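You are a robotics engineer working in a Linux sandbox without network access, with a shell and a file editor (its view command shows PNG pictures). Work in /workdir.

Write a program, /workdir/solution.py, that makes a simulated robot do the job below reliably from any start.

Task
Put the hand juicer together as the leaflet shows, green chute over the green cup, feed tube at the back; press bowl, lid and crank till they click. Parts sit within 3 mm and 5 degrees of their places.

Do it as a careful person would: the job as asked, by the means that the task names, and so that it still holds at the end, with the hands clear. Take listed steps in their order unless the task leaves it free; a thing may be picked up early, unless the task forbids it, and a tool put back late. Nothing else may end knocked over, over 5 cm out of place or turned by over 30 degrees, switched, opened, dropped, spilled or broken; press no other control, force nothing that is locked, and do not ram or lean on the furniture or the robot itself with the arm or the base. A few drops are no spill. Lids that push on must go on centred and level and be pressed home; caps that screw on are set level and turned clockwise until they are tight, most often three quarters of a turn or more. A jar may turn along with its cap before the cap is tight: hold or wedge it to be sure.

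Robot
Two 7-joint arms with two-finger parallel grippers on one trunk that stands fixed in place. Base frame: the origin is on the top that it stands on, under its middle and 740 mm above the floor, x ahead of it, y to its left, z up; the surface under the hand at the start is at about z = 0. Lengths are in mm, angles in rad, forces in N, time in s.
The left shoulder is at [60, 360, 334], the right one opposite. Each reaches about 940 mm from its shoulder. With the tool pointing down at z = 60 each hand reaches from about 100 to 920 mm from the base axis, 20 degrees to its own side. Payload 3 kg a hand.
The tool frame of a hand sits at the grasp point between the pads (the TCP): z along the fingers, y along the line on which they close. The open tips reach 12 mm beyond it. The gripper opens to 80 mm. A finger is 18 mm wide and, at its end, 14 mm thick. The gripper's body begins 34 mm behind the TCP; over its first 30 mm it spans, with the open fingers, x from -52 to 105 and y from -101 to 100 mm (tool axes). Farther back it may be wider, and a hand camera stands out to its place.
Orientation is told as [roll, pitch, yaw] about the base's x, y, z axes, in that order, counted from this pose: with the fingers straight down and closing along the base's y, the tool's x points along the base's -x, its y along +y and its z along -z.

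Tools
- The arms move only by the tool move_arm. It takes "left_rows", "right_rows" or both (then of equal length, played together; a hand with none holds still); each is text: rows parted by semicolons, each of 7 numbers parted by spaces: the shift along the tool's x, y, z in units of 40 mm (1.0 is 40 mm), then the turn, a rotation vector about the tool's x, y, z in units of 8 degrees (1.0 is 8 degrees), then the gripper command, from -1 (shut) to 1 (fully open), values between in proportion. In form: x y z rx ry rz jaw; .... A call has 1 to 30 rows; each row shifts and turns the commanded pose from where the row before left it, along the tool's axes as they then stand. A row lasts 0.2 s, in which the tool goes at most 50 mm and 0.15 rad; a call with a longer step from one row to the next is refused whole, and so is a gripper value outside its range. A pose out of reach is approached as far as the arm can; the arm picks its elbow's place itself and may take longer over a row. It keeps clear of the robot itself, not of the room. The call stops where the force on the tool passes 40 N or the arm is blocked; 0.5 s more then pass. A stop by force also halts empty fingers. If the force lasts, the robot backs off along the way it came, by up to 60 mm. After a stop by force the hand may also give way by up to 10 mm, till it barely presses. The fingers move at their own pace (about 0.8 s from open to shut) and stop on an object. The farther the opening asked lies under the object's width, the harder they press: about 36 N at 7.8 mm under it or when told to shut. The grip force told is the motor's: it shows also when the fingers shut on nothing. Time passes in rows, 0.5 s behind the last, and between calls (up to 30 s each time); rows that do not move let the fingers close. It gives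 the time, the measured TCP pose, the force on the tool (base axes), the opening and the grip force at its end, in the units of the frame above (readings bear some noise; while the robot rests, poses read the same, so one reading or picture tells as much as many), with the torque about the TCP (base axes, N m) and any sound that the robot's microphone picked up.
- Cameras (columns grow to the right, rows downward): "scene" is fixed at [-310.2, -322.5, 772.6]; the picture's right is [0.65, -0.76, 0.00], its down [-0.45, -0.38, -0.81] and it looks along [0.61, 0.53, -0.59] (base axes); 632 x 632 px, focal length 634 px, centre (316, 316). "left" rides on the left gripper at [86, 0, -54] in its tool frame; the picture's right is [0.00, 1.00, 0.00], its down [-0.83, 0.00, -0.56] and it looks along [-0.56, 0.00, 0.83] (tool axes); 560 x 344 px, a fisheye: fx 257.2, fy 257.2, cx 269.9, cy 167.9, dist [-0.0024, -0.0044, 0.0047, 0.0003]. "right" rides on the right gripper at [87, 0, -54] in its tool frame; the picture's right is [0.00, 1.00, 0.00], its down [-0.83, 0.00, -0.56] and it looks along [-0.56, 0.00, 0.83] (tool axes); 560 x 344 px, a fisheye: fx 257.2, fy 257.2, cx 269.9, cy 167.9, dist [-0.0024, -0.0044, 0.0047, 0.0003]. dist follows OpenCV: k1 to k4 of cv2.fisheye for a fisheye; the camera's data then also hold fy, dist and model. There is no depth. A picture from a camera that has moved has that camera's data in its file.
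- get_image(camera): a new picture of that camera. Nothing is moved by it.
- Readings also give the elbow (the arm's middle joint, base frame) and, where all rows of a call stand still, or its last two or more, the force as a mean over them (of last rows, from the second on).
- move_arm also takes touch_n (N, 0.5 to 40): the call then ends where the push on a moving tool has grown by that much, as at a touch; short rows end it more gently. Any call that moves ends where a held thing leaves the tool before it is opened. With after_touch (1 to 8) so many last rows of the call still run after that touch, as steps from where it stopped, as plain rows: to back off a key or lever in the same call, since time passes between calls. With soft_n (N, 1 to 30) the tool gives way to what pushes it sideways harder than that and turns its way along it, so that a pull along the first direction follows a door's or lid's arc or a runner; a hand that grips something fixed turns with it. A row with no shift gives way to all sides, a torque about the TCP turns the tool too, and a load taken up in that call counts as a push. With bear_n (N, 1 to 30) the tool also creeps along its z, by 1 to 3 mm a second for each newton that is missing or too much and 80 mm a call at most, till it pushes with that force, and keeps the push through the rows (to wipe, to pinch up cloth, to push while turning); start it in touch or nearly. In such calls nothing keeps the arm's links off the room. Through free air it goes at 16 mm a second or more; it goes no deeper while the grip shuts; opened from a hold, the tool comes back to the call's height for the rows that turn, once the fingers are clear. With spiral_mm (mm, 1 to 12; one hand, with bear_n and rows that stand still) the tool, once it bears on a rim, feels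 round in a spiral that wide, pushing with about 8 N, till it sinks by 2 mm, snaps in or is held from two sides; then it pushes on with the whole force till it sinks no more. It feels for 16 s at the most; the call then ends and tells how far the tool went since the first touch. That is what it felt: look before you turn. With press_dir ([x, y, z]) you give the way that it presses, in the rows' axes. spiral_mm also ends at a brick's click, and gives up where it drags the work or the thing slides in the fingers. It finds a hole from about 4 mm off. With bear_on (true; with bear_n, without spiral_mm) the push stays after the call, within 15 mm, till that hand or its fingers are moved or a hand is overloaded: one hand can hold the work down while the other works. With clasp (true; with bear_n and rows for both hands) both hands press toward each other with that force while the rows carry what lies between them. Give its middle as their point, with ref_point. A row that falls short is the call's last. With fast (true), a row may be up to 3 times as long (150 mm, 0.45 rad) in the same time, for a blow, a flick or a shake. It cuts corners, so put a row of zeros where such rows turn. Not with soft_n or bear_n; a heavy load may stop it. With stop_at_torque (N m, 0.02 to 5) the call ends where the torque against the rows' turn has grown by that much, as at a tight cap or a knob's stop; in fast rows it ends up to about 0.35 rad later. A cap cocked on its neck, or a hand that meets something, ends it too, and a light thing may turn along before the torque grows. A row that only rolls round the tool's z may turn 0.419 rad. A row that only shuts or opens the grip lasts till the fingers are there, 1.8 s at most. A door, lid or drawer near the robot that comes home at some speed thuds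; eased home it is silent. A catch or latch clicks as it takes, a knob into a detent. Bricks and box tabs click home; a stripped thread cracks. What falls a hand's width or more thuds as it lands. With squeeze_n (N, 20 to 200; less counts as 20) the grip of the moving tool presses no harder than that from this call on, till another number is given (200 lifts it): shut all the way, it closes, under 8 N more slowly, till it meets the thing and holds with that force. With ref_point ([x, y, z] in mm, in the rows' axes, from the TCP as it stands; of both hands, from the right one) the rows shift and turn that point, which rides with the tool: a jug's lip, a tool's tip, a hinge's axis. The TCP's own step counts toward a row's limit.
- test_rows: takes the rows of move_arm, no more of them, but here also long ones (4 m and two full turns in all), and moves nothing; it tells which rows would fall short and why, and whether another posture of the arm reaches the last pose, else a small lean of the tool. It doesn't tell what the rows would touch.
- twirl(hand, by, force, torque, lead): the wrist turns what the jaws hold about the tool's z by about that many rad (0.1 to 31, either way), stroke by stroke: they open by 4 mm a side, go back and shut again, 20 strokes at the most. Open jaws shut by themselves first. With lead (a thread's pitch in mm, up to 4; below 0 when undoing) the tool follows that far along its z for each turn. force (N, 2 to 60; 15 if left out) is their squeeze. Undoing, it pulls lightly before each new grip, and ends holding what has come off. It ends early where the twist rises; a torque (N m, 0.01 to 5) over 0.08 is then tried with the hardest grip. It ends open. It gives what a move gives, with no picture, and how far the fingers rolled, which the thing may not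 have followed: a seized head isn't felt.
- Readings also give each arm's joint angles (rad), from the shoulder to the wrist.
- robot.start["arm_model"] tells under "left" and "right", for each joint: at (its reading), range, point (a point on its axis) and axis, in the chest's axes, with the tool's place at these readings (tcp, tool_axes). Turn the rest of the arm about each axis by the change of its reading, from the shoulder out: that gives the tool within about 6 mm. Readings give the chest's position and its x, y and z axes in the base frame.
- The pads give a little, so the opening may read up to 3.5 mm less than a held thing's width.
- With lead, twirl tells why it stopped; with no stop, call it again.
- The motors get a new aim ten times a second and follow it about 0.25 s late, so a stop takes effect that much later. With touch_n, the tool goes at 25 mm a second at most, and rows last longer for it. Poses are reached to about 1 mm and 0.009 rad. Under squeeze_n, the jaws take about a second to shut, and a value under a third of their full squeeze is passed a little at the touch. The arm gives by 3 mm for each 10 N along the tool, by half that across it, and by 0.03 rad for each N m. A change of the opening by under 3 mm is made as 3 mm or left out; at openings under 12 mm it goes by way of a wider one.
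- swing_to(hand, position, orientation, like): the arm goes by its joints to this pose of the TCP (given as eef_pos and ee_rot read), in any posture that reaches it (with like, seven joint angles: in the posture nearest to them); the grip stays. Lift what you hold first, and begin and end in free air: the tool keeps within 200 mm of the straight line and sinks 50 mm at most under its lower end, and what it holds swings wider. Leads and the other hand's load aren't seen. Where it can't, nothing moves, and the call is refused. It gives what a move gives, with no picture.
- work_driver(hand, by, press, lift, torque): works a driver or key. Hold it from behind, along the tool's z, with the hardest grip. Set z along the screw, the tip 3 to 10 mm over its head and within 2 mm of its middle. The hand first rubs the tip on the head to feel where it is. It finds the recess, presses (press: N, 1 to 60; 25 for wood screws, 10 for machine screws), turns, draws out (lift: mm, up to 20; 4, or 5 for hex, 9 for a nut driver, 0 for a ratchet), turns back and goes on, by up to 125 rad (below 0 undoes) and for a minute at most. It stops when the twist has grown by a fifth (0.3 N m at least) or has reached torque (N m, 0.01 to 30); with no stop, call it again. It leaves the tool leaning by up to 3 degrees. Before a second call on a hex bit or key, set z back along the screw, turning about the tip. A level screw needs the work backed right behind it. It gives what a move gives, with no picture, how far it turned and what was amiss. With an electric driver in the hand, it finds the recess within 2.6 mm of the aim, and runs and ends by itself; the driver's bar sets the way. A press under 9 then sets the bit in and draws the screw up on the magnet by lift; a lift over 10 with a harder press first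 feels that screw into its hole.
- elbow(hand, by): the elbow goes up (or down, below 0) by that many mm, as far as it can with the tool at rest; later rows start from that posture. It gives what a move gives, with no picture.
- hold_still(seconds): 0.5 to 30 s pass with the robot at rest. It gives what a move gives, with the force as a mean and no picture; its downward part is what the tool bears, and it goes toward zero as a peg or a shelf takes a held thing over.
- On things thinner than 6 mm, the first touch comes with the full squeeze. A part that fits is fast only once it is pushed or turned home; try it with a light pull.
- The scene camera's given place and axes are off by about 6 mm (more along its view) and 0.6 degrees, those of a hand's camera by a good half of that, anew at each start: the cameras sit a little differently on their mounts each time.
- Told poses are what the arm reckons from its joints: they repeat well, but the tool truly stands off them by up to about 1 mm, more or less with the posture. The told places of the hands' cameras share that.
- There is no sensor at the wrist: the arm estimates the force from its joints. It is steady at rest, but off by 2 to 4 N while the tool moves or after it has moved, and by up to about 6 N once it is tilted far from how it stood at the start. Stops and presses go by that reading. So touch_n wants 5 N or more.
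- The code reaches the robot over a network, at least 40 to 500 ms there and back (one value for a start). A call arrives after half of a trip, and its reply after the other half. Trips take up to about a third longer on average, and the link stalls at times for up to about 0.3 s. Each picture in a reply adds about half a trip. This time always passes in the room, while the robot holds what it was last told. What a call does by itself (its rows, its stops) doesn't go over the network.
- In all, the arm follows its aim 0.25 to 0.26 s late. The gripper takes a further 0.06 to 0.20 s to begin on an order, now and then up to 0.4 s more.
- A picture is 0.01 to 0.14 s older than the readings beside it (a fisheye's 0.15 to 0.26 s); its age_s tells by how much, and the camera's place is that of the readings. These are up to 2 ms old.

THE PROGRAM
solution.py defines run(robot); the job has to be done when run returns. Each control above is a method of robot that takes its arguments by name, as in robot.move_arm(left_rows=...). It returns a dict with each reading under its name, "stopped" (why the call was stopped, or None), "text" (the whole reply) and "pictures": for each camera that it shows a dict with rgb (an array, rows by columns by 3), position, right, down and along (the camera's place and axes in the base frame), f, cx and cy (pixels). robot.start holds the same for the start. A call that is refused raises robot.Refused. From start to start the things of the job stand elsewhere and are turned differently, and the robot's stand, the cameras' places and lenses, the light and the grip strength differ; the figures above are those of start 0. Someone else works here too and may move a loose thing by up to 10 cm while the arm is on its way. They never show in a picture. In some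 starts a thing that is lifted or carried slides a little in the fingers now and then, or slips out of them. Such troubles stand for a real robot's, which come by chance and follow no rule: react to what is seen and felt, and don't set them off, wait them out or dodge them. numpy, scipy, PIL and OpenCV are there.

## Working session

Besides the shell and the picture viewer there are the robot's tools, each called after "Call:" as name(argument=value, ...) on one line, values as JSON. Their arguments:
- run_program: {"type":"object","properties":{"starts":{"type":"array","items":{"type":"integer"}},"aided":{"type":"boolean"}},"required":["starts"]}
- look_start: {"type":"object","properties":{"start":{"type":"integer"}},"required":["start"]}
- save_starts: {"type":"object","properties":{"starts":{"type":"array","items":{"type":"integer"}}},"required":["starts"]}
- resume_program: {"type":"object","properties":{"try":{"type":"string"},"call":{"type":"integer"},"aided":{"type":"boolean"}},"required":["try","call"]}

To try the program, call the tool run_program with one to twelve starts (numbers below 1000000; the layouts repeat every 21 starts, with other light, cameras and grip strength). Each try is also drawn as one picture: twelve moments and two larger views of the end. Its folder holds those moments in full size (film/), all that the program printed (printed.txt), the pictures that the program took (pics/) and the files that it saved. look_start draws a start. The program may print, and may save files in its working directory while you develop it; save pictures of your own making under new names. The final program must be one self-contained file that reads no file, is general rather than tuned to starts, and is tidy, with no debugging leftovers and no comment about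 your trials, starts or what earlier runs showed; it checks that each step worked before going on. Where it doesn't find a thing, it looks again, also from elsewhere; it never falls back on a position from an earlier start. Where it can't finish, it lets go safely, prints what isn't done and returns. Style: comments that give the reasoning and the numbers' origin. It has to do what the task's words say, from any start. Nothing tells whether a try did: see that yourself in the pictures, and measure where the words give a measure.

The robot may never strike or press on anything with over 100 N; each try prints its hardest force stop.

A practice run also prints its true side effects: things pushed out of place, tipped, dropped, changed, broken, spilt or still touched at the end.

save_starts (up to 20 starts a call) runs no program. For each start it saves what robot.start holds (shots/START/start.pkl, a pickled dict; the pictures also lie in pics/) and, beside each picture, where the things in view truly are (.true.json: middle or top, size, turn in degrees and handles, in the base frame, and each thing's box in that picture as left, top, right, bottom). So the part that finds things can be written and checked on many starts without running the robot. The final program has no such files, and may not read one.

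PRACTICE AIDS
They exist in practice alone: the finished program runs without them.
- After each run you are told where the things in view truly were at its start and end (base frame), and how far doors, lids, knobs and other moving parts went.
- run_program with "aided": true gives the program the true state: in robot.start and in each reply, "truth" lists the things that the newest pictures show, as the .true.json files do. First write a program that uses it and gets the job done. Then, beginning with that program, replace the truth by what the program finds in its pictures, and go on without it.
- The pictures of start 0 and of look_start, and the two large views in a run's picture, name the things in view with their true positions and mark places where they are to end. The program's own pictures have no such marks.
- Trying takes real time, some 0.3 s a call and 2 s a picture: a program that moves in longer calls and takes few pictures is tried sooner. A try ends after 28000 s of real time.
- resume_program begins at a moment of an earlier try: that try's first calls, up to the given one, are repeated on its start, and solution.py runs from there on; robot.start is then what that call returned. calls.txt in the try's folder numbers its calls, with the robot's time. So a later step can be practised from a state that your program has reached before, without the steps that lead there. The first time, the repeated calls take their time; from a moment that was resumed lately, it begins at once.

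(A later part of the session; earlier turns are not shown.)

```bash
cd /workdir && cat src/d_view* src/e_find*
```

```text
def finger_boxes(width):
    """Both fingers at an opening, in the tool's frame: pad and tip, slanted shank, and root."""
    spans = [((0, 14), (-6, 12)), ((6, 21), (-20, -6)), ((4, 26), (-36, -20))]
    return [Box("hand", (-9, 9), sorted(side * (width / 2 + np.array(ys))), zs)
            for side in (-1, 1) for ys, zs in spans]


# The corners of a black pad as its hand's camera sees them, counted from the pad's face.
PAD_CORNERS = [(-7.7, 0.3, -6.5), (-7.7, 7.75, -6.5), (9.9, 8.9, -5.8), (9.9, 8.85, 8.0), (9.9, 1.3, 8.0)]
# The gripper's body, which widens away from the fingers, the box on its back and the camera on its stalk.
BODY_BOXES = [Box("hand", (-20, 20), (-101, 101), (-55, -34)), Box("hand", (-31, 31), (-104, 104), (-105, -55)),
              Box("hand", (-54, -20), (-18, 18), (-88, -48)), Box("hand", (72, 106), (-14, 14), (-78, -42)),
              Box("hand", (25, 80), (-6, 6), (-90, -62))]


# ---------------------------------------------------------------------------------------------
# Pictures

# Brightness and two colour differences: clear plastic differs from the wood mostly in colour.
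OPPONENT = np.array([[1 / 3, 1 / 3, 1 / 3], [0.7, -0.7, 0], [0.45, 0.45, -0.9]], np.float32)
# Beyond this many px from the middle the fisheye's picture fades to black.
LENS_RADIUS = 268
# The slope (share of the brightness per px) at which an edge counts half; the grain gives a third of it.
HALF_EDGE = 0.02


def sample(image, pixels):
    """Bilinear samples of an image at pixel places of any shape."""
    flat = pixels.reshape(-1, 2).astype(np.float32)
    rows = np.resize(flat, (len(flat) // 1024 + 1, 1024, 2))
    values = cv2.remap(image, rows, None, cv2.INTER_LINEAR)
    return values.reshape(-1, *image.shape[2:])[:len(flat)].reshape(*pixels.shape[:-1], *image.shape[2:])


class Mount:
    """Where a hand's camera sits: as told, and the correction that its own pictures call for."""

    def __init__(self):
        self.readings = []
        self.fix = np.eye(4)

    def learn(self, tool, camera):
        self.readings.append(inverse(tool) @ camera)
        mean = np.mean(self.readings, 0)
        self.told = pose(mean[:3, 3], rotvec(mean))

    def calibrate(self, views):
        """Moves the camera till the finger pads lie where they show, in views with one opening.
        Returns whether the pads were found."""
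        # The brightest of all pictures wipes out the room and leaves the black pads.
        merged = View({**views[0].picture, "rgb": np.max([view.rgb for view in views], 0)}, self, 0)
        merged.hand = []
        half = np.mean([view.width for view in views]) / 2
        pads = Wire(*[[(x, side * (half + y), z) for x, y, z in PAD_CORNERS] for side in (-1, 1)])
        fit = Fit([merged], pads, np.eye(4), [3, 3, 4, 0.004, 0.004, 0.005], self.told @ self.fix, carried=True)
        if fit.score > 0.55:
            self.fix = inverse(self.told) @ inverse(fit.frame) @ self.told @ self.fix
        return fit.score > 0.55


class View:
    """One picture of a hand's camera, with the geometry to look things up in it."""

    def __init__(self, picture, mount, width):
        self.picture, self.rgb = picture, picture["rgb"]
        self.mount, self.width = mount, width
        axes = np.array([picture["right"], picture["down"], picture["along"]]).T
        self.told = pose(picture["position"], Rotation.from_matrix(axes).as_rotvec())
        self.focal, self.centre = float(picture["f"]), np.array([picture["cx"], picture["cy"]], np.float32)
        self.lens = [*map(float, picture["dist"][::-1]), 1.0]
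        self.hand = finger_boxes(width) + BODY_BOXES[:2]
        self.smooth = cv2.GaussianBlur(self.rgb.astype(np.float32), (0, 0), 0.7)

    @cached_property
    def slopes(self):
        """Slopes count relative to the brightness round about, so that edges in shadow count as much."""
        level = cv2.GaussianBlur(self.smooth.mean(2), (0, 0), 5)[..., None] + 40
        return [np.gradient(self.smooth @ OPPONENT.T, axis=axis) / level for axis in (1, 0)]

    @cached_property
    def grain(self):
        """The edges' directions as doubled angles, so that those of a texture cancel out. They are
        blurred over about 2 mm on the table, half the step of a search."""
        by_x, by_y = self.slopes
        doubled = np.dstack([(by_y ** 2 - by_x ** 2).sum(2), -2 * (by_x * by_y).sum(2)])
        doubled /= (by_x ** 2 + by_y ** 2).sum(2, keepdims=True) + HALF_EDGE ** 2
        return cv2.GaussianBlur(doubled, (0, 0), 1.6 * self.focal / max(self.told[2, 3], 200))

    @cached_property
    def tones(self):
        # 8 is added since the grain would rule the colour of what is nearly black.
        red, green, blue = np.moveaxis(self.smooth + 8, 2, 0)
        return np.log(np.dstack([(red + green + blue) / 3, red / green, blue / green]))

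    @property
    def camera(self):
        return self.told @ self.mount.fix

    @property
    def tool(self):
        """The tool's pose. The camera's told pose is free of the noise that the tool's reading bears."""
        return self.told @ inverse(self.mount.told)

    def project(self, points):
        into = inverse(self.camera).astype(np.float32)
        local = np.asarray(points, np.float32) @ into[:3, :3].T + into[:3, 3]
        off_axis = np.hypot(local[..., 0], local[..., 1]) + 1e-6
        angle = np.arctan2(off_axis, local[..., 2])
        bent = self.focal * angle * np.polyval(np.float32(self.lens), angle * angle)
        return self.centre + local[..., :2] * (bent / off_axis)[..., None]

    def rays(self, pixels):
        offset = (pixels - self.centre) / self.focal
        angle = bent = length(offset)
        for _ in range(3):
            angle = bent / np.polyval(self.lens, angle * angle)
        local = np.concatenate([unit(offset) * np.sin(angle)[..., None], np.cos(angle)[..., None]], -1)
        return local @ self.camera[:3, :3].T

    def frames(self, pixels, border=3):
        """Which pixel places lie in the lit part of the picture."""
        size = np.array(self.rgb.shape[1::-1])
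        inside = ((pixels > border) & (pixels < size - 1 - border)).all(-1)
        return inside & (length(pixels - size / 2) < LENS_RADIUS)

    def behind_hand(self, points, margin):
        into = inverse(self.tool)
        points, eye = apply(into, points), apply(into, self.camera[:3, 3])
        return sum((box.blocks(points, eye, -margin) for box in self.hand), np.zeros(len(points))) > 0

    def shows(self, points, others=()):
        """Which points are in the picture and hidden neither by the hand nor by the other things."""
        shown = self.frames(self.project(points)) & ~self.behind_hand(points, 1.5)
        eye = self.camera[:3, 3]
        for shape, frame in others:
            if shown.any():
                into = inverse(frame)
                local, local_eye = apply(into, points[shown]), apply(into, eye)
                if length(np.cross(unit(local - local_eye), shape.middle - local_eye)).min() < shape.reach:
                    shown[shown] = ~shape.hides(local, local_eye)
        return shown


# ---------------------------------------------------------------------------------------------
# Fitting shapes to pictures

# A shape's edges err together (light, rounded corners), so this many samples count as one measurement.
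SAMPLES_PER_MEASURE = 6


class Trace:
    """A shape's visible edges in one view, and how edge-like the picture is along each one's normal."""

    def __init__(self, view, shape, frame, reach, others=()):
        eye = view.camera[:3, 3]
        points, tangents, against = shape.outline(apply(inverse(frame), eye))
        points, tangents = apply(frame, points), tangents @ frame[:3, :3].T
        self.whole = len(points)
        shown = view.shows(points, others)
        self.points, tangents, self.against = points[shown], tangents[shown], against[shown]
        self.pixels = view.project(self.points)
        along = view.project(self.points + tangents) - self.pixels
        self.weights = np.minimum(length(along) * EDGE_STEP / 3, 1) * np.where(self.against, 1, 0.6)
        along = unit(along)
        self.normals = along[:, ::-1] * (1, -1)
        # px along the normal for each mm that a point moves in space
        across = unit(np.cross(self.points - eye, tangents))
        self.levers = across * ((view.project(self.points + across) - self.pixels) * self.normals).sum(1)[:, None]
        self.offsets = spread(-reach, reach, 0.5)
        places = self.pixels[:, None] + self.offsets[:, None] * self.normals[:, None]
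        by_x, by_y = (sample(slope, places) for slope in view.slopes)
        crossing, running = (length(by_x * way[:, None, :1] + by_y * way[:, None, 1:])
                             for way in (self.normals, along))
        self.slope = crossing
        self.strength = crossing ** 2 / (crossing ** 2 + 4 * running ** 2 + HALF_EDGE ** 2)

    def peaks(self):
        """Where along the normals the edges lie (px, between samples), and how strong they are."""
        before, here, after = self.slope[:, :-2], self.slope[:, 1:-1], self.slope[:, 2:]
        is_peak = (here > before) & (here >= after)
        between = 0.25 * (after - before) / np.where(is_peak, 2 * here - before - after, 1)
        return self.offsets[1:-1] + between * is_peak, self.strength[:, 1:-1] * is_peak

    def ridges(self, blur):
        """The peaks as a profile again, each spread over about blur px."""
        places, strengths = self.peaks()
        best = np.zeros_like(self.slope)
        span = int(4 * blur) + 1
        padded_places, padded = (np.pad(a, ((0, 0), (span + 1, span + 1))) for a in (places, strengths))
        for start in range(2 * span + 1):
            window = slice(start, start + best.shape[1])
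            bell = np.exp(-0.5 * ((padded_places[:, window] - self.offsets) / blur) ** 2)
            best = np.maximum(best, padded[:, window] * bell)
        return best

    def pull(self, moved, blur):
        """For edges moved by so many px: where the picture wants them, and how firmly (0 to 1)."""
        places, strengths = self.peaks()
        votes = strengths * np.exp(-0.5 * ((places - moved[:, None]) / blur) ** 2)
        total = votes.sum(1) + 1e-9
        return (votes * places).sum(1) / total, total / (total + 0.25)

    def by_motion(self, frame):
        """px for each mm and rad that the thing moves along and about the axes of frame."""
        arms = np.cross(self.points - frame[:3, 3], self.levers)
        return np.hstack([self.levers @ frame[:3, :3], arms @ frame[:3, :3]])

    def support(self):
        return (self.weights * self.ridges(0.9)[:, len(self.offsets) // 2]).sum()


def settle(traces, jacobians, errors, sigmas, blurs):
    """The step of the unknowns that brings the traced edges onto the pictures' edges, and its
    covariance. errors tells how far the unknowns already are from what is expected of them."""
    step = np.zeros(len(sigmas))
    for blur in blurs:
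        normal, right = np.diag(sigmas ** -2.0), -errors / sigmas ** 2
        for trace, jacobian in zip(traces, jacobians):
            wanted, firmness = trace.pull(jacobian @ step, blur)
            weighted = jacobian.T * (trace.weights * firmness / (SAMPLES_PER_MEASURE * 0.5 ** 2))
            normal += weighted @ jacobian
            right += weighted @ wanted
        step = np.linalg.solve(normal, right)
    return step, np.linalg.inv(normal)


def moved_by(frame, axes, step):
    """frame after a step (shift and turn) along and about the given axes."""
    return axes @ pose(step[:3], step[3:]) @ inverse(axes) @ frame


class Fit:
    """The pose of a shape that suits some views best, near an expected pose.

    sigmas are the doubts about that pose along and about the given axes (by default its own).
    With carried, the poses are in the tool's frame. score is the share of the visible edges that the
    pictures bear out, and shown the share of the edges that the best view has sight of."""

    def __init__(self, views, shape, frame, sigmas, axes=None, others=(), carried=False):
        sigmas = np.array(sigmas, float)
        axes = frame if axes is None else axes
        bases = [view.tool if carried else np.eye(4) for view in views]

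        def trace_all(step, reach):
            placed = moved_by(frame, axes, step)
            pivot = shifted(axes, axes[:3, :3] @ step[:3])
            traces = [Trace(view, shape, base @ placed, reach, others) for view, base in zip(views, bases)]
            return traces, [trace.by_motion(base @ pivot) for trace, base in zip(traces, bases)]

        step = self.search(trace_all, sigmas)
        for blurs in ((1.5, 1.2, 1.0, 1.0), (1.0, 0.8, 0.7, 0.7)):
            more, self.covariance = settle(*trace_all(step, 4), step, sigmas, blurs)
            step = step + more
        traces = trace_all(step, 3)[0]
        self.step, self.frame = step, moved_by(frame, axes, step)
        self.shown = max(len(trace.points) / max(trace.whole, 1) for trace in traces)
        self.score = sum(trace.support() for trace in traces) / max(sum(trace.weights.sum() for trace in traces), 20)

    @staticmethod
    def search(trace_all, sigmas):
        """The best of many random steps, drawn ever closer round the best ones so far. Plain descent
        would catch on the wrong edge of a thin wall."""
        traces, jacobians = trace_all(np.zeros(6), 1)
        jacobian = np.vstack(jacobians)
        if not len(jacobian):
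            return np.zeros(6)
        reach = np.clip(np.ceil(2.5 * np.percentile(length(jacobian * sigmas), 80)), 4, 40)
        traces = trace_all(np.zeros(6), reach)[0]
        weights = np.concatenate([trace.weights for trace in traces])
        some = slice(None, None, len(weights) // 400 + 1)
        ridges = np.vstack([trace.ridges(1.1) for trace in traces])[some] * weights[some, None]
        ridges[:, [0, -1]] = 0
        random = np.random.default_rng(0)
        best = np.zeros((1, 6))
        for scale in (1.3, 0.5, 0.25, 0.12, 0.06):
            steps = np.vstack([best, random.choice(best, 1200) + random.normal(size=(1200, 6)) * sigmas * scale])
            columns = np.clip(np.rint(2 * (steps @ jacobian[some].T + reach)), 0, ridges.shape[1] - 1).astype(int)
            scores = ridges[np.arange(len(ridges)), columns].sum(1) / weights[some].sum()
            best = steps[np.argsort(0.002 * ((steps / sigmas) ** 2).sum(1) - scores)[:12]]
        return best[0]


# ---------------------------------------------------------------------------------------------
# Finding things

def average(views, shape, frames, judge):
    """For many poses of a shape: the mean of judge's verdicts over the views that show it, the near
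    ones counting most. Where no view shows it well, the mean fades to nothing."""
    middles = apply(frames, [shape.middle])[:, 0]
    totals, weights = np.zeros(len(frames)), np.full(len(frames), 0.15)
    for view in views:
        eye = view.camera[:3, 3]
        nearness = np.minimum(400 / length(middles - eye), 1) ** 3
        shown = np.flatnonzero((nearness > 0.25) & view.frames(view.project(middles), 10))
        shown = shown[~view.behind_hand(middles[shown], 2)]
        for batch in np.array_split(shown, len(shown) // 2000 + 1):
            if len(batch):
                turns, places = np.float32(frames[batch, :3, :3]), np.float32(frames[batch, None, :3, 3])
                eyes = np.float32((eye - places) @ turns)[:, 0]
                totals[batch] += nearness[batch] * judge(view, shape, turns.transpose(0, 2, 1), places, eyes)
        weights[shown] += nearness[shown]
    return totals / weights


def by_colour(view, shape, turns, places, eyes):
    """The share of the shape's near side that has its colour in the picture."""
    points, normals = np.float32(shape.skin[shape.swatches]), np.float32(shape.normals[shape.swatches])
    middle, width = np.float32([TONES[colour] for colour in shape.colours[shape.swatches]]).transpose(1, 0, 2)
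    tones = sample(view.tones, view.project(points @ turns + places))
    facing = np.maximum(unit(eyes) @ normals.T, 0) + 0.01
    return (facing * np.exp(-0.25 * length((tones - middle) / width) ** 2)).sum(1) / facing.sum(1)


def by_edges(view, shape, turns, places, eyes):
    """How well the picture's edges run along the shape's outline."""
    points, tangents, weights = shape.sketch(eyes)
    points = points @ turns + places
    pixels = view.project(points)
    x, y = np.moveaxis(view.project(points + tangents @ turns) - pixels, 2, 0)
    grain = sample(view.grain, pixels)
    along = (grain[..., 0] * (x * x - y * y) + grain[..., 1] * 2 * x * y) / (x * x + y * y + 1e-6)
    return (weights * along).sum(1) / weights.sum(1)


def likeness(views, shape, frames):
    return average(views, shape, frames, by_edges) * average(views, shape, frames, by_colour)


def distinct(frames, scores, point, count, apart):
    """The best poses among many, such that a given point of theirs lies well apart."""
    places = apply(frames, [point])[:, 0]
    order, chosen = np.argsort(-scores), []
    while len(order) and len(chosen) < count:
        chosen.append(order[0])
        order = order[length(places[order] - places[order[0]]) > apart]
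    return frames[chosen]


def about(point, turns):
    """Many turns (rotation vectors) about a point."""
    frames = np.tile(np.eye(4), (len(turns), 1, 1))
    frames[:, :3, :3] = Rotation.from_rotvec(turns).as_matrix()
    frames[:, :3, 3] = point - frames[:, :3, :3] @ point
    return frames


def rests(name):
    """The ways in which a thing may rest at the origin, but for turns about its own (or its core's) axis."""
    if name == "crank":
        # Upright on its peg, or lying with its knob on the table or on the draining board.
        knob = pose(-CORES[name].middle)
        lying = [yawed(yaw, height * UP) @ pose(turn=(np.pi / 2, 0, 0)) @ knob
                 for yaw in spread(0, 2 * np.pi, 0.53)[1:] for height in (11, 23)]
        return np.array([shifted(knob, 58 * UP), *lying])
    # The ring and the washer lie on pads of the draining board, which are 18 mm high.
    return np.array([pose(height * UP) for height in ((18, 0) if name in ("ring", "washer") else (0,))])


def restings(name, place):
    """Poses in which a thing may be put down at a place."""
    shape, yaws = SHAPES[name], spread(0, 2 * np.pi, np.pi / 4)[1:] if name in CORES else [0]
    if name != "crank":
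        return [yawed(yaw, place) for yaw in yaws]
    return [yawed(yaw, place + 11 * UP) @ pose(turn=(roll, 0, 0)) @ pose(-shape.middle)
            for yaw in yaws for roll in (np.pi / 2, -np.pi / 2)]


def candidates(views, name, places):
    """The likeliest poses of a thing that rests at one of the places."""
    shape, core, ways = SHAPES[name], CORES.get(name, SHAPES[name]), rests(name)
    # The colour is cheap to judge and little changed by a turn, so it thins out the places first.
    by_height = {round(apply(way, core.middle)[2]): way for way in ways}.values()
    colours = np.max([average(views, core, shifted(np.tile(way, (len(places), 1, 1)), places), by_colour)
                      for way in by_height], 0)
    places = places[np.argsort(-colours)[:min((colours > 0.3).sum(), 40000 // len(ways))]]
    frames = shifted(np.tile(ways, (len(places), 1, 1, 1)), places[:, None]).reshape(-1, 4, 4)
    seeds = distinct(frames, likeness(views, core, frames), core.middle, 6, 15) if len(frames) else []
    if core is shape:
        return seeds
    spins = about(core.middle, spread(0, 2 * np.pi, 0.07)[1:, None] * UP)
    doubts = [2, 2, 3, 0.12, 0.12, 0.12] if name == "crank" else [1.5, 1.5, 0, 0, 0, 0.04]
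    random, found = np.random.default_rng(0), []
    for seed in seeds:
        frames = shifted((ways[:, None] @ spins).reshape(-1, 4, 4), apply(seed, core.middle) * (1, 1, 0))
        for scale in (1, 1, 0.6, 0.3, 0):
            frames = frames[apply(frames, shape.points[::8])[..., 2].min(1) > -6]
            scores = likeness(views, shape, frames)
            frames = frames[np.argsort(-scores)[:40]]
            if scale:
                steps = random.normal(size=(600, 6)) * doubts * scale
                more = shifted(random.choice(frames, 600) @ about(core.middle, steps[:, 3:]), steps[:, :3])
                frames = np.vstack([frames, more])
        found.append(frames[0])
    return found


def showing(views, shape, frame, count):
    """The nearest views among those that show a thing."""
    middle = apply(frame, [shape.middle])
    views = [view for view in views if view.shows(middle)[0]]
    return sorted(views, key=lambda view: length(view.camera[:3, 3] - middle[0]))[:count]


def sighting(views, name, frame, doubt=2.0, others=()):
    """A resting thing fitted near a pose (doubt: how near, in mm), with merit telling how surely it is that."""
    shape = SHAPES[name]
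    # Only the crank rests askew. A round thing's turn can't be told.
    tilt = 0.06 if name == "crank" else 0.004
    turn = 0.05 if name in CORES else 1e-4
    rise = 2.5 if name in ("ring", "washer", "crank") else 0.7
    axes = pose(apply(frame, shape.middle))
    fit = Fit(views, shape, frame, [doubt, doubt, rise, tilt, tilt, turn], axes, others)
    # A few edges of a thing that is mostly hidden fit almost anywhere.
    fit.merit = fit.score * min(fit.shown / 0.7, 1) * average(views, shape, fit.frame[None], by_colour)[0]
    return fit
```

```bash
cd /workdir && cat src/f_arm* src/g_room*
```

```text
# ---------------------------------------------------------------------------------------------
# Arms

# move_arm's units, and steps a little under its limits of 50 mm and 0.15 rad a row.
ROW_MM, ROW_RAD = 40.0, np.radians(8)
STEP_MM, STEP_RAD = 45.0, 0.14
FULLY_OPEN = 80.0
# The gripper's body and the last joint, in the tool's frame. The points lie too close for the auger's pin to pass.
BODY = np.float32(Shape(*BODY_BOXES, Tube("hand", 48, -290, -105)).cloud(11))
# The forearm, in a frame at the wrist with x toward the elbow. Along z, the wrist's axis, it
# stands far out toward the robot's middle.
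FOREARM = np.float32(Shape(Tube("hand", 53, -56, 130), Box("hand", (0, 150), (-45, 45), (45, 125)),
                           Tube("hand", 60, 110, 250, frame=pose(turn=(0, np.pi / 2, 0)))).cloud(13))


class Kinematics:
    """An arm's joints, to tell comfortable tool poses from strained ones for many poses at once."""

    # Elbow up, forearm sloping down, fingers straight down.
    PLAIN = np.array([0, 0.2, 0, 2.2, 0, 1.15, 0])

    def __init__(self, model, chest):
        self.at, self.axes = np.array(model["at"]), unit(np.array(model["axis"]))
        self.points = apply(chest, model["point"])
        self.low, self.high = np.array(model["range"]).T
        self.tool = chest @ pose(model["tcp"], Rotation.from_matrix(np.transpose(model["tool_axes"])).as_rotvec())
        self.shoulder = self.points[0]

    def chain(self, angles):
        """For each set of joint angles: the tool's pose, and a point and the direction of each axis."""
        frames = np.tile(np.eye(4), (len(angles), 1, 1))
        points, axes = [], []
        for point, axis, turns in zip(self.points, self.axes, (angles - self.at).T):
            points.append(frames[:, :3, :3] @ point + frames[:, :3, 3])
            axes.append(frames[:, :3, :3] @ axis)
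            steps = np.tile(np.eye(4), (len(angles), 1, 1))
            steps[:, :3, :3] = Rotation.from_rotvec(turns[:, None] * axis).as_matrix()
            steps[:, :3, 3] = point - steps[:, :3, :3] @ point
            frames = frames @ steps
        return frames @ self.tool, np.stack(points, 1), np.stack(axes, 1)

    def hull(self, angles):
        """For each set of joint angles: points on the arm from the fingers' roots to near the elbow."""
        tools, points, axes = self.chain(angles)
        # The left arm is the right one's mirror image.
        mirror = np.sign(self.shoulder[1])
        x, z = mirror * axes[:, 4], -mirror * axes[:, 5]
        forearms = FOREARM @ np.float32(np.stack([x, np.cross(z, x), z], 1)) + np.float32(points[:, None, 5])
        return np.hstack([np.float32(apply(tools, BODY)), forearms])

    def bearing(self, tools):
        return np.arctan2(tools[..., 1, 3] - self.shoulder[1], tools[..., 0, 3] - self.shoulder[0])

    def solve(self, tools):
        """Joint angles for the poses, with the elbow as upright as may be, and how strained each
        posture is (infinite where there is none)."""
        angles = np.tile(self.PLAIN, (len(tools), 1))
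        up_first, up_last = np.sign(self.chain(angles[:1])[2][0, [0, 6], 2])
        angles[:, 0] = up_first * self.bearing(tools)
        roll = up_last * (np.arctan2(-tools[:, 0, 1], tools[:, 1, 1]) - self.bearing(tools))
        middle = (self.low[6] + self.high[6]) / 2
        angles[:, 6] = middle + wrap(roll - middle)
        for _ in range(20):
            now, points, axes = self.chain(angles)
            # 300 mm weigh as much as a rad.
            jacobian = np.concatenate([np.cross(axes, now[:, None, :3, 3] - points) / 300, axes], 2)
            error = np.hstack([(tools - now)[:, :3, 3] / 300, rotvec(tools @ inverse(now))])
            beyond = angles - np.clip(angles, self.low + 0.1, self.high - 0.1)
            springs = 0.3 * (beyond != 0) + 2e-4 * (np.arange(7) == 2)
            slack = np.where(beyond != 0, beyond, angles)
            normal = jacobian @ jacobian.transpose(0, 2, 1) + (springs + 2e-3)[..., None] * np.eye(7)
            step = np.linalg.solve(normal, jacobian @ error[..., None] - (springs * slack)[..., None])[..., 0]
            angles += step / np.maximum(1, np.abs(step).max(1, keepdims=True) / 0.4)
        margins = np.hstack([angles - self.low, self.high - angles])
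        strain = 4 * np.exp(-margins / 0.12).sum(1) + angles[:, 2] ** 2 + 0.15 * angles[:, 4] ** 2
        return angles, np.where((length(error) < 0.004) & (margins.min(1) > 0.07), strain, np.inf)

    def swing(self, start, goal):
        """Poses between two others as the joints would pass them: round the arm's own foot, and the
        way round that the wrist can take."""
        first, last = self.solve(np.array([start, goal]))[0]
        count = int(np.abs(last - first).max() / 0.045) + 2
        return np.array([start, *self.chain(np.linspace(first, last, count))[0][1:-1], goal])


def rows_between(start, way, step_mm, step_rad):
    """The shifts and turns, in the tool's axes, that lead from a pose straight through the given ones."""
    rows = []
    for goal in way:
        shift, turn = goal[:3, 3] - start[:3, 3], rotvec(inverse(start) @ goal)
        count = int(max(1, np.ceil(length(shift) / step_mm), np.ceil(length(turn) / step_rad)))
        for done in range(count):
            axes = (start @ pose(turn=turn * done / count))[:3, :3]
            rows.append([*(shift @ axes / count / ROW_MM), *(turn / count / ROW_RAD)])
        start = goal
    return rows


class Arm:
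    def __init__(self, robot, side, readings):
        """readings is the dict of the latest readings, which both arms keep up to date."""
        self.robot, self.side, self.readings = robot, side, readings
        chest = pose(readings["chest position"], Rotation.from_matrix(np.transpose(readings["chest axes"])).as_rotvec())
        self.kinematics = Kinematics(readings["arm_model"][side], chest)
        self.mount = Mount()
        # Rows count from the commanded pose, which the robot doesn't tell: it is kept track of here.
        self.aim = self.tool
        self.opening = FULLY_OPEN
        self.sounds = []
        # Poses at which something went wrong, so that they and their like are shunned.
        self.snags = []

    def read(self, name):
        return np.array(self.readings[f"{self.side}_{name}"])

    @property
    def tool(self):
        return pose(self.read("eef_pos"), Rotation.from_euler("xyz", self.read("ee_rot")).as_rotvec()) @ FINGERS_DOWN

    @property
    def width(self):
        return float(self.read("width"))

    def text(self, rows):
        jaw = self.opening / FULLY_OPEN * 2 - 1
        return {f"{self.side}_rows": ";".join(" ".join(f"{value:.5f}" for value in [*row, jaw]) for row in rows)}

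    def note(self, reply):
        self.readings.update(reply)
        if "heard" in reply:
            self.sounds.append(reply["heard"])
        return reply

    def play(self, rows, **options):
        """Runs rows in as many calls as it takes. Returns whether all of them ran to their end."""
        for first in range(0, len(rows), 30):
            reply = self.note(self.robot.move_arm(**self.text(rows[first:first + 30]), **options))
            if reply["stopped"] or any("out of reach" in key for key in reply):
                # The robot then takes the place where it is for the commanded one.
                self.aim = self.tool
                return False
        return True

    def move(self, *way, step=STEP_MM, **options):
        """Goes straight from pose to pose. Returns whether it got to the last one."""
        if not self.play(rows_between(self.aim, way, step, STEP_RAD), **options):
            return False
        gap = inverse(way[-1]) @ self.tool
        self.aim = way[-1] if length(gap[:3, 3]) < 2.5 and length(rotvec(gap)) < 0.015 else self.tool
        return length(gap[:3, 3]) < 6

    def bear(self, force, **options):
        """Pushes straight down with that force for a second."""
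        self.play([[0] * 6] * 5, bear_n=force, press_dir=list(-UP @ self.aim[:3, :3]), **options)
        self.aim = self.tool

    def grip(self, opening, **options):
        self.opening = opening
        self.play([[0] * 6], **options)

    def reaches(self, way):
        """Asks the robot whether it can follow the poses; it also knows about its mast and other arm."""
        try:
            reply = self.robot.test_rows(**self.text(rows_between(self.aim, way, np.inf, np.inf)))
        except self.robot.Refused:
            return False
        return not any("fall short" in key for key in reply)

    def look(self):
        # A picture is up to 0.26 s old, so the arm has to have been at rest for that long.
        self.play([[0] * 6])
        view = View(self.robot.get_image(camera=self.side)["pictures"][self.side], self.mount, self.width)
        self.mount.learn(self.tool, view.told)
        # The joints' friction holds the tool some 0.7 mm off its aim; from here on rows make up for that.
        self.aim = view.tool
        return view

    def station(self, bearing, radius, height, pitch=0.0):
        """A tool pose told from the arm's foot, with the hand's camera looking outward."""
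        return tool_at(self.kinematics.shoulder * (1, 1, 0) + radius * heading(bearing) + height * UP, bearing, pitch)


# ---------------------------------------------------------------------------------------------
# The room

# The wall behind the leaflets is too bare to be matched in pictures; it stands this far ahead.
BACK_WALL = 745.0
# The heights of the leaflets, which are the tallest things on the bench, of the auger, which is the
# tallest loose part, and of the draining board.
TALLEST, TALLEST_PART, BOARD = 270.0, 95.0, 11.0


def depth_points(first, second):
    """Points on everything that two views, one beside the other, both show within 560 mm."""
    eye, across = first.camera[:3, 3], second.camera[:3, 3] - first.camera[:3, 3]
    along = unit(np.cross(across, first.camera[:3, 1]))
    axes = np.array([unit(across), np.cross(along, unit(across)), along])
    focal, columns, rows = 240, np.arange(-470, 370), np.arange(-190, 190)
    rays = np.dstack([*np.meshgrid(columns / focal, rows / focal), np.ones((len(rows), len(columns)))]) @ axes
    pixels = [view.project(view.camera[:3, 3] + rays) for view in (first, second)]
    matcher = cv2.StereoSGBM_create(0, 112, 5, 600, 3600, 1, 31, 12, 150, 1, cv2.STEREO_SGBM_MODE_HH)
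    shifts = matcher.compute(*(np.uint8(sample(view.smooth, at)) for view, at in zip((first, second), pixels))) / 16
    points = eye + rays * (focal * length(across) / np.maximum(shifts, 1))[..., None]
    sound = (length(points - eye) < 560) & first.frames(pixels[0], 6)
    for view in (first, second):
        sound[sound] = ~view.behind_hand(points[sound], 5)
    return points[ndimage.binary_erosion(sound, iterations=2)]


def disc(radius):
    return cv2.getStructuringElement(cv2.MORPH_ELLIPSE, (2 * radius + 1, 2 * radius + 1))


class Room:
    """A map of heights over the bench: the juicer's parts from their shapes, all else from stereo pictures."""

    CELL, CORNER, SIZE = 2.0, np.array([-200, -620]), (520, 820)
    # mm by which the map is widened. The first is for the fingers, the second for the rest of the arm;
    # coming within the others only counts against a pose.
    MARGINS = (2, 4, 10, 20)

    def __init__(self, feet):
        self.feet = feet
        self.things = {}
        self.clouds = {name: shape.cloud(2.5) for name, shape in SHAPES.items()}
        self.places = lattice(*(self.CORNER[k] + self.CELL * (np.arange(self.SIZE[k]) + 0.5) for k in (0, 1)), [0])
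        self.places = self.places.reshape(*self.SIZE, 3)
        # Till it has been seen, all of the bench counts as taken.
        self.fixed = np.full(self.SIZE, TALLEST, np.float32)
        self.bare = np.zeros(self.SIZE, bool)

    def cells(self, points):
        return tuple(np.clip((points[..., k] - self.CORNER[k]) / self.CELL, 0, self.SIZE[k] - 1).astype(int) for k in (0, 1))

    def tops(self, points, blank=0.0):
        """The highest of the points in each cell."""
        heights = np.full(self.SIZE, blank, np.float32)
        np.maximum.at(heights, self.cells(points), points[:, 2])
        return heights

    def footprint(self, names, margin):
        """The cells within margin of some things."""
        covered = np.zeros(self.SIZE, np.uint8)
        for name in names:
            covered[self.cells(apply(self.things[name], self.clouds[name]))] = 1
        return cv2.dilate(np.uint8(ndimage.binary_fill_holes(cv2.dilate(covered, disc(1)))), disc(int(margin / self.CELL))) > 0

    def warmth(self, view):
        """log(red / blue) of each cell as a view shows it."""
        pixels = view.project(self.places + BOARD * UP)
        return np.where(view.frames(pixels, 10), sample(view.tones[..., 1] - view.tones[..., 2], pixels), np.nan)

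    def learn(self, views):
        """Maps all but the juicer's parts and the arms from views that come in pairs."""
        clouds = [depth_points(*pair) for pair in zip(views[::2], views[1::2])]
        maps = np.sort([cv2.dilate(self.tops(cloud[cloud[:, 2] < 330], -1000), disc(2)) for cloud in clouds], 0)
        # A false match makes a speck in mid air, which no second pair bears out.
        heights = np.where(maps[-2] > -1000, maps[-2], maps[-1])
        unseen = heights == -1000
        # Matching smears a thing over its surroundings, the lower the farther out.
        heights[self.footprint(self.things, 12) | self.footprint(self.things, 32) & (heights < 42)] = 0
        for foot in self.feet:
            heights[length(self.places - foot) < 140] = 0
        # What is hidden is taken to be like its surroundings, and behind a leaflet as tall as its top.
        heights = heights[tuple(ndimage.distance_transform_edt(heights == -1000, return_indices=True)[1])]
        behind = np.maximum.accumulate((heights > 100) & (self.places[..., 0] > 500))
        heights = np.maximum(heights, np.maximum.accumulate(behind * np.where(unseen, TALLEST, heights)))
        # Matching errs by up to 20 mm on bare wood, and by up to 45 mm in specks of a few square cm.
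        patches, count = ndimage.label(heights > 24)
        is_speck = (np.bincount(patches.ravel()) < 60) & (ndimage.maximum(heights, patches, range(count + 1)) < 45)
        # It also blunts thin tops by about 10 mm.
        self.fixed = np.where((patches > 0) & ~is_speck[patches], heights + 10, 0).astype(np.float32)
        # Flat things are told by their colour instead, counted from that of the wood round the stand:
        # the grey mats are bluer by about 0.45, the draining board by 0.9.
        warmth = np.array([self.warmth(view) for view in views])
        warmth -= np.nanmedian(warmth[:, length(self.places - self.things["stand"][:3, 3]) < 300])
        self.fixed = np.maximum(self.fixed, np.float32(BOARD) * ((warmth < -0.65).sum(0) > 3))
        self.bare = ndimage.binary_closing((np.abs(warmth) < 0.22).sum(0) > 2, iterations=2)

    def heights(self, without=None, things=None):
        clouds = [apply(frame, self.clouds[name]) for name, frame in (things or self.things).items() if name != without]
        return np.maximum(self.fixed, self.tops(np.vstack([*clouds, np.empty((0, 3))])))

    def open_places(self, name, count):
        """Places on the bare table, well apart, with the most room for a thing and for the hand round it."""
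        free = self.bare & (self.heights(without=name) == 0) & (self.places[..., 0] > 120)
        for foot in self.feet:
            free &= length(self.places - foot) > 230
        room = ndimage.distance_transform_edt(free) * self.CELL
        places, room = self.places[room > SHAPES[name].reach + 5], room[room > SHAPES[name].reach + 5]
        merits = np.minimum(room, 110) - 0.15 * length(places - self.things["stand"][:3, 3])
        return distinct(shifted(np.tile(np.eye(4), (len(places), 1, 1)), places), merits, (0, 0, 0), count, 90)[:, :3, 3]

    def widened(self, heights):
        return [cv2.dilate(heights, disc(int(margin / self.CELL))) for margin in self.MARGINS]

    def depth(self, tops, points):
        """By how much each set of points has to rise to lie above a map."""
        return np.maximum(tops[self.cells(points)] - points[..., 2], 0).max(-1)

    def crowding(self, maps, fingers, body):
        """For many sets of points on the fingers and on the rest of the arm: how cramped they are,
        and infinity where they can't come straight down to their place."""
        points = np.concatenate([fingers, body], 1)
        cells, heights = self.cells(points), points[..., 2]
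        is_body = np.arange(points.shape[1]) >= fingers.shape[1]
        below = [widened[cells] for widened in maps]
        # The robot keeps the hand this far from its arms' feet, waists and shoulders, and from its mast.
        girth = np.interp(heights, (130, 150, 220, 260), (98, 72, 72, 100))
        gaps = np.min([length(points[..., :2] - foot[:2]) - girth for foot in self.feet]
                      + [length(points[..., :2]) - 35, BACK_WALL - points[..., 0]], 0)
        blocked = (heights < np.where(is_body, below[1] + 3, below[0])) | (gaps < 0)
        cost = 0
        for margin, tops in zip(self.MARGINS[1:], below[1:]):
            close = (tops > 0) & (heights < tops + margin / 2) | (gaps < margin) | is_body & (heights < margin)
            cost = cost + np.sqrt(close.sum(1)) * 0.5 / margin
        return np.where(blocked.any(1), np.inf, cost)
```

```bash
cd /workdir && cat src/h_plan*
```

```text
# ---------------------------------------------------------------------------------------------
# Grasps

FINGERTIPS = 12.0
# The fingers clear a part by half of this on each side as they come and go.
PLAY = 16.0
# The hand looks at a part from these heights above its grasp.
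HIGH_LOOK, LOW_LOOK = 90.0, 40.0


@cache
def finger_points(opening):
    return Shape(*finger_boxes(opening)).cloud(4)


class Grip:
    """A way to hold a part: across width, at a point of its frame that may lie wall mm beside the given one.

    reach is how far the fingertips go past that point. yaws and pitches turn the tool within the part's
    frame, after the turn of roll about its x. gap is how far above its seat the part may be let go."""

    def __init__(self, width, point, reach=9.0, wall=0.0, gap=2.0, roll=0.0, yaws=spread(0, 2 * np.pi, 0.262)[1:],
                 pitches=(0, 0.3, -0.3, 0.55, -0.55, 0.8, -0.8, 1.05, -1.05)):
        self.width, self.gap = width, gap
        self.opening = min(width + PLAY, FULLY_OPEN)
        # The wide parts are thin-walled or of rubber, and get the lightest grip; the others get all of it.
        self.squeeze = 20 if width > 40 else 200
        families = [(pitch, side) for pitch in pitches for side in {wall, -wall}]
        # Where little room is left under the point, a leaning tool meets it with its pads' lowest corner.
        self.spots = np.array([(-6 * np.clip(pitch / 0.45, -1, 1) * (reach < 5), 0, FINGERTIPS - reach)
                               for pitch, _ in families])
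        self.tools = np.array([[pose(point, (roll, 0, 0)) @ yawed(yaw) @ tool_at((0, side, 0), 0, pitch) @ pose(-spot)
                                for yaw in yaws] for (pitch, side), spot in zip(families, self.spots)])

    def holds(self, width):
        """Whether the jaws have the part at this opening. The pads give by up to 3.5 mm."""
        return max(self.width - 5, 1) < width < self.width + 2.5


ACROSS, ALONG, ALL_ROUND = (0, np.pi), (np.pi / 2, -np.pi / 2), spread(-2.4, 2.4, 0.15)
GRIPS = {
    "clear cup": [Grip(53.5, (0, 0, 44))],
    "green cup": [Grip(53.5, (0, 0, 44))],
    "sieve": [Grip(57, (0, 0, 13.5), reach=3.7)],
    # The fingertips come down on the column, or on the strainer's rim, before these two are home.
    "ring": [Grip(47, (0, 0, 1.9), reach=3.7, gap=4.5)],
    "washer": [Grip(27.5, (0, 0, 2.2), reach=3.7, gap=8)],
    # These two are too wide for the jaws and are pinched by their walls.
    "bowl": [Grip(3.3, (0, 0, 38), wall=40.5)],
    "cage": [Grip(3.3, (0, 0, 48), reach=3.7, wall=36)],
    "strainer": [Grip(57.5, (0, 0, 58), reach=3.7)],
    "auger": [Grip(8, (0, 0, 85))],
    "lid": [Grip(37, (0, TUBE_OFFSET, 46))],
    "pusher": [Grip(36, (0, 0, 24.5), reach=3.7)],
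    # By its knob: the hand's pitch about the crank's arm then sets a lying crank upright. The grips on
    # its hub and its arm serve to pull it into the open first.
    "crank": [Grip(22, (KNOB_REACH, 0, 49), reach=6.5, yaws=ALONG, pitches=ALL_ROUND),
              Grip(14.6, (0, 0, 10), reach=5.5, yaws=ALONG, pitches=ALL_ROUND),
              *[Grip(5.2, (38, 0, 26.6), reach=6.5, roll=roll, yaws=ACROSS) for roll in ALONG]],
}
# Presses are planned like grasps: the fingertips come down on the bowl's rim, on the lid to both sides
# of its middle, and, shut, on the crank's hub.
PRESSES = {name: Grip(opening - PLAY, (0, 0, top + 3), reach=0, pitches=(0, 0.3, -0.3))
           for name, opening, top in (("bowl", 72, 46.3), ("lid", 50, 31.9), ("crank", 0, 30.9))}


def above_table(tools, opening):
    """Tool poses raised, by 5 mm at the most, till the fingertips clear the table."""
    lowest = apply(tools, lattice((-9, 9), np.array([-1, 1]) * (opening / 2 + 14), [FINGERTIPS]))[..., 2].min(-1)
    return shifted(tools, np.clip(1.2 - lowest, 0, 5)[..., None] * UP)


def effort(room, maps, arm, tools, opening):
    """How awkward it is for an arm to come down to each of many poses."""
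    flat = tools.reshape(-1, 4, 4)
    lean = tilt_of(flat @ FINGERS_DOWN)
    # The right arm waits ahead of its own foot, where the left one can't come close.
    near_other = np.maximum(-60 - flat[:, 1, 3], 0) / 100 * (arm.side == "left")
    costs = np.where(lean < 1.5, lean * (0.6 + lean) + near_other, np.inf)
    usable = np.flatnonzero(np.isfinite(costs))
    for height in (HIGH_LOOK, 0):
        if not len(usable):
            return costs.reshape(tools.shape[:-2])
        angles, strain = arm.kinematics.solve(shifted(flat[usable], height * UP))
        costs[usable] += strain / 2
        usable, angles = usable[np.isfinite(strain)], angles[np.isfinite(strain)]
    costs[usable] += room.crowding(maps, apply(flat[usable], finger_points(opening)), arm.kinematics.hull(angles))
    for snag in arm.snags:
        apart = np.hypot(length((flat - snag)[:, :3, 3]) / 40, length(rotvec(inverse(snag) @ flat)) / 0.5)
        costs += 3 * np.exp(-apart ** 2)
    return costs.reshape(tools.shape[:-2])


class Spot:
    """A pose of a part, and how awkward each grasp is there for each arm: to take the part or, with
    leaving, to let it go. things stands in for the room's, if they will lie elsewhere by then."""

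    def __init__(self, room, arms, name, frame, leaving=False, grips=None, things=None):
        self.name, self.frame, self.leaving = name, frame, leaving
        heights = room.heights(name, things)
        self.maps = room.widened(heights if leaving else np.maximum(heights, room.tops(apply(frame, room.clouds[name]))))
        self.costs = {(arm, grip): effort(room, self.maps, arm, self.tools(grip), grip.opening)
                      for arm in arms for grip in grips or GRIPS[name]}

    @property
    def is_open(self):
        return any(np.isfinite(costs).any() for costs in self.costs.values())

    def tools(self, grip):
        return shifted(above_table(self.frame @ grip.tools, grip.opening), self.leaving * grip.gap * UP)


class Carry:
    """The best way to carry a part from one spot to another. A round part may be turned on its way."""

    def __init__(self, start, goal, busy_arm=None):
        self.name, self.spots, self.cost = start.name, (start, goal), np.inf
        for (arm, grip), taking in start.costs.items():
            # A change of arms takes time, so it has to be worth something.
            totals = taking[:, :, None] + goal.costs[arm, grip][:, None] + 0.4 * (arm is not busy_arm)
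            if self.name in CORES:
                totals = np.where(np.eye(totals.shape[1], dtype=bool), totals, np.inf)
            if totals.min() < self.cost:
                family, first, second = np.unravel_index(totals.argmin(), totals.shape)
                self.cost, self.arm, self.grip, self.picks = totals.min(), arm, grip, [(family, first), (family, second)]
```

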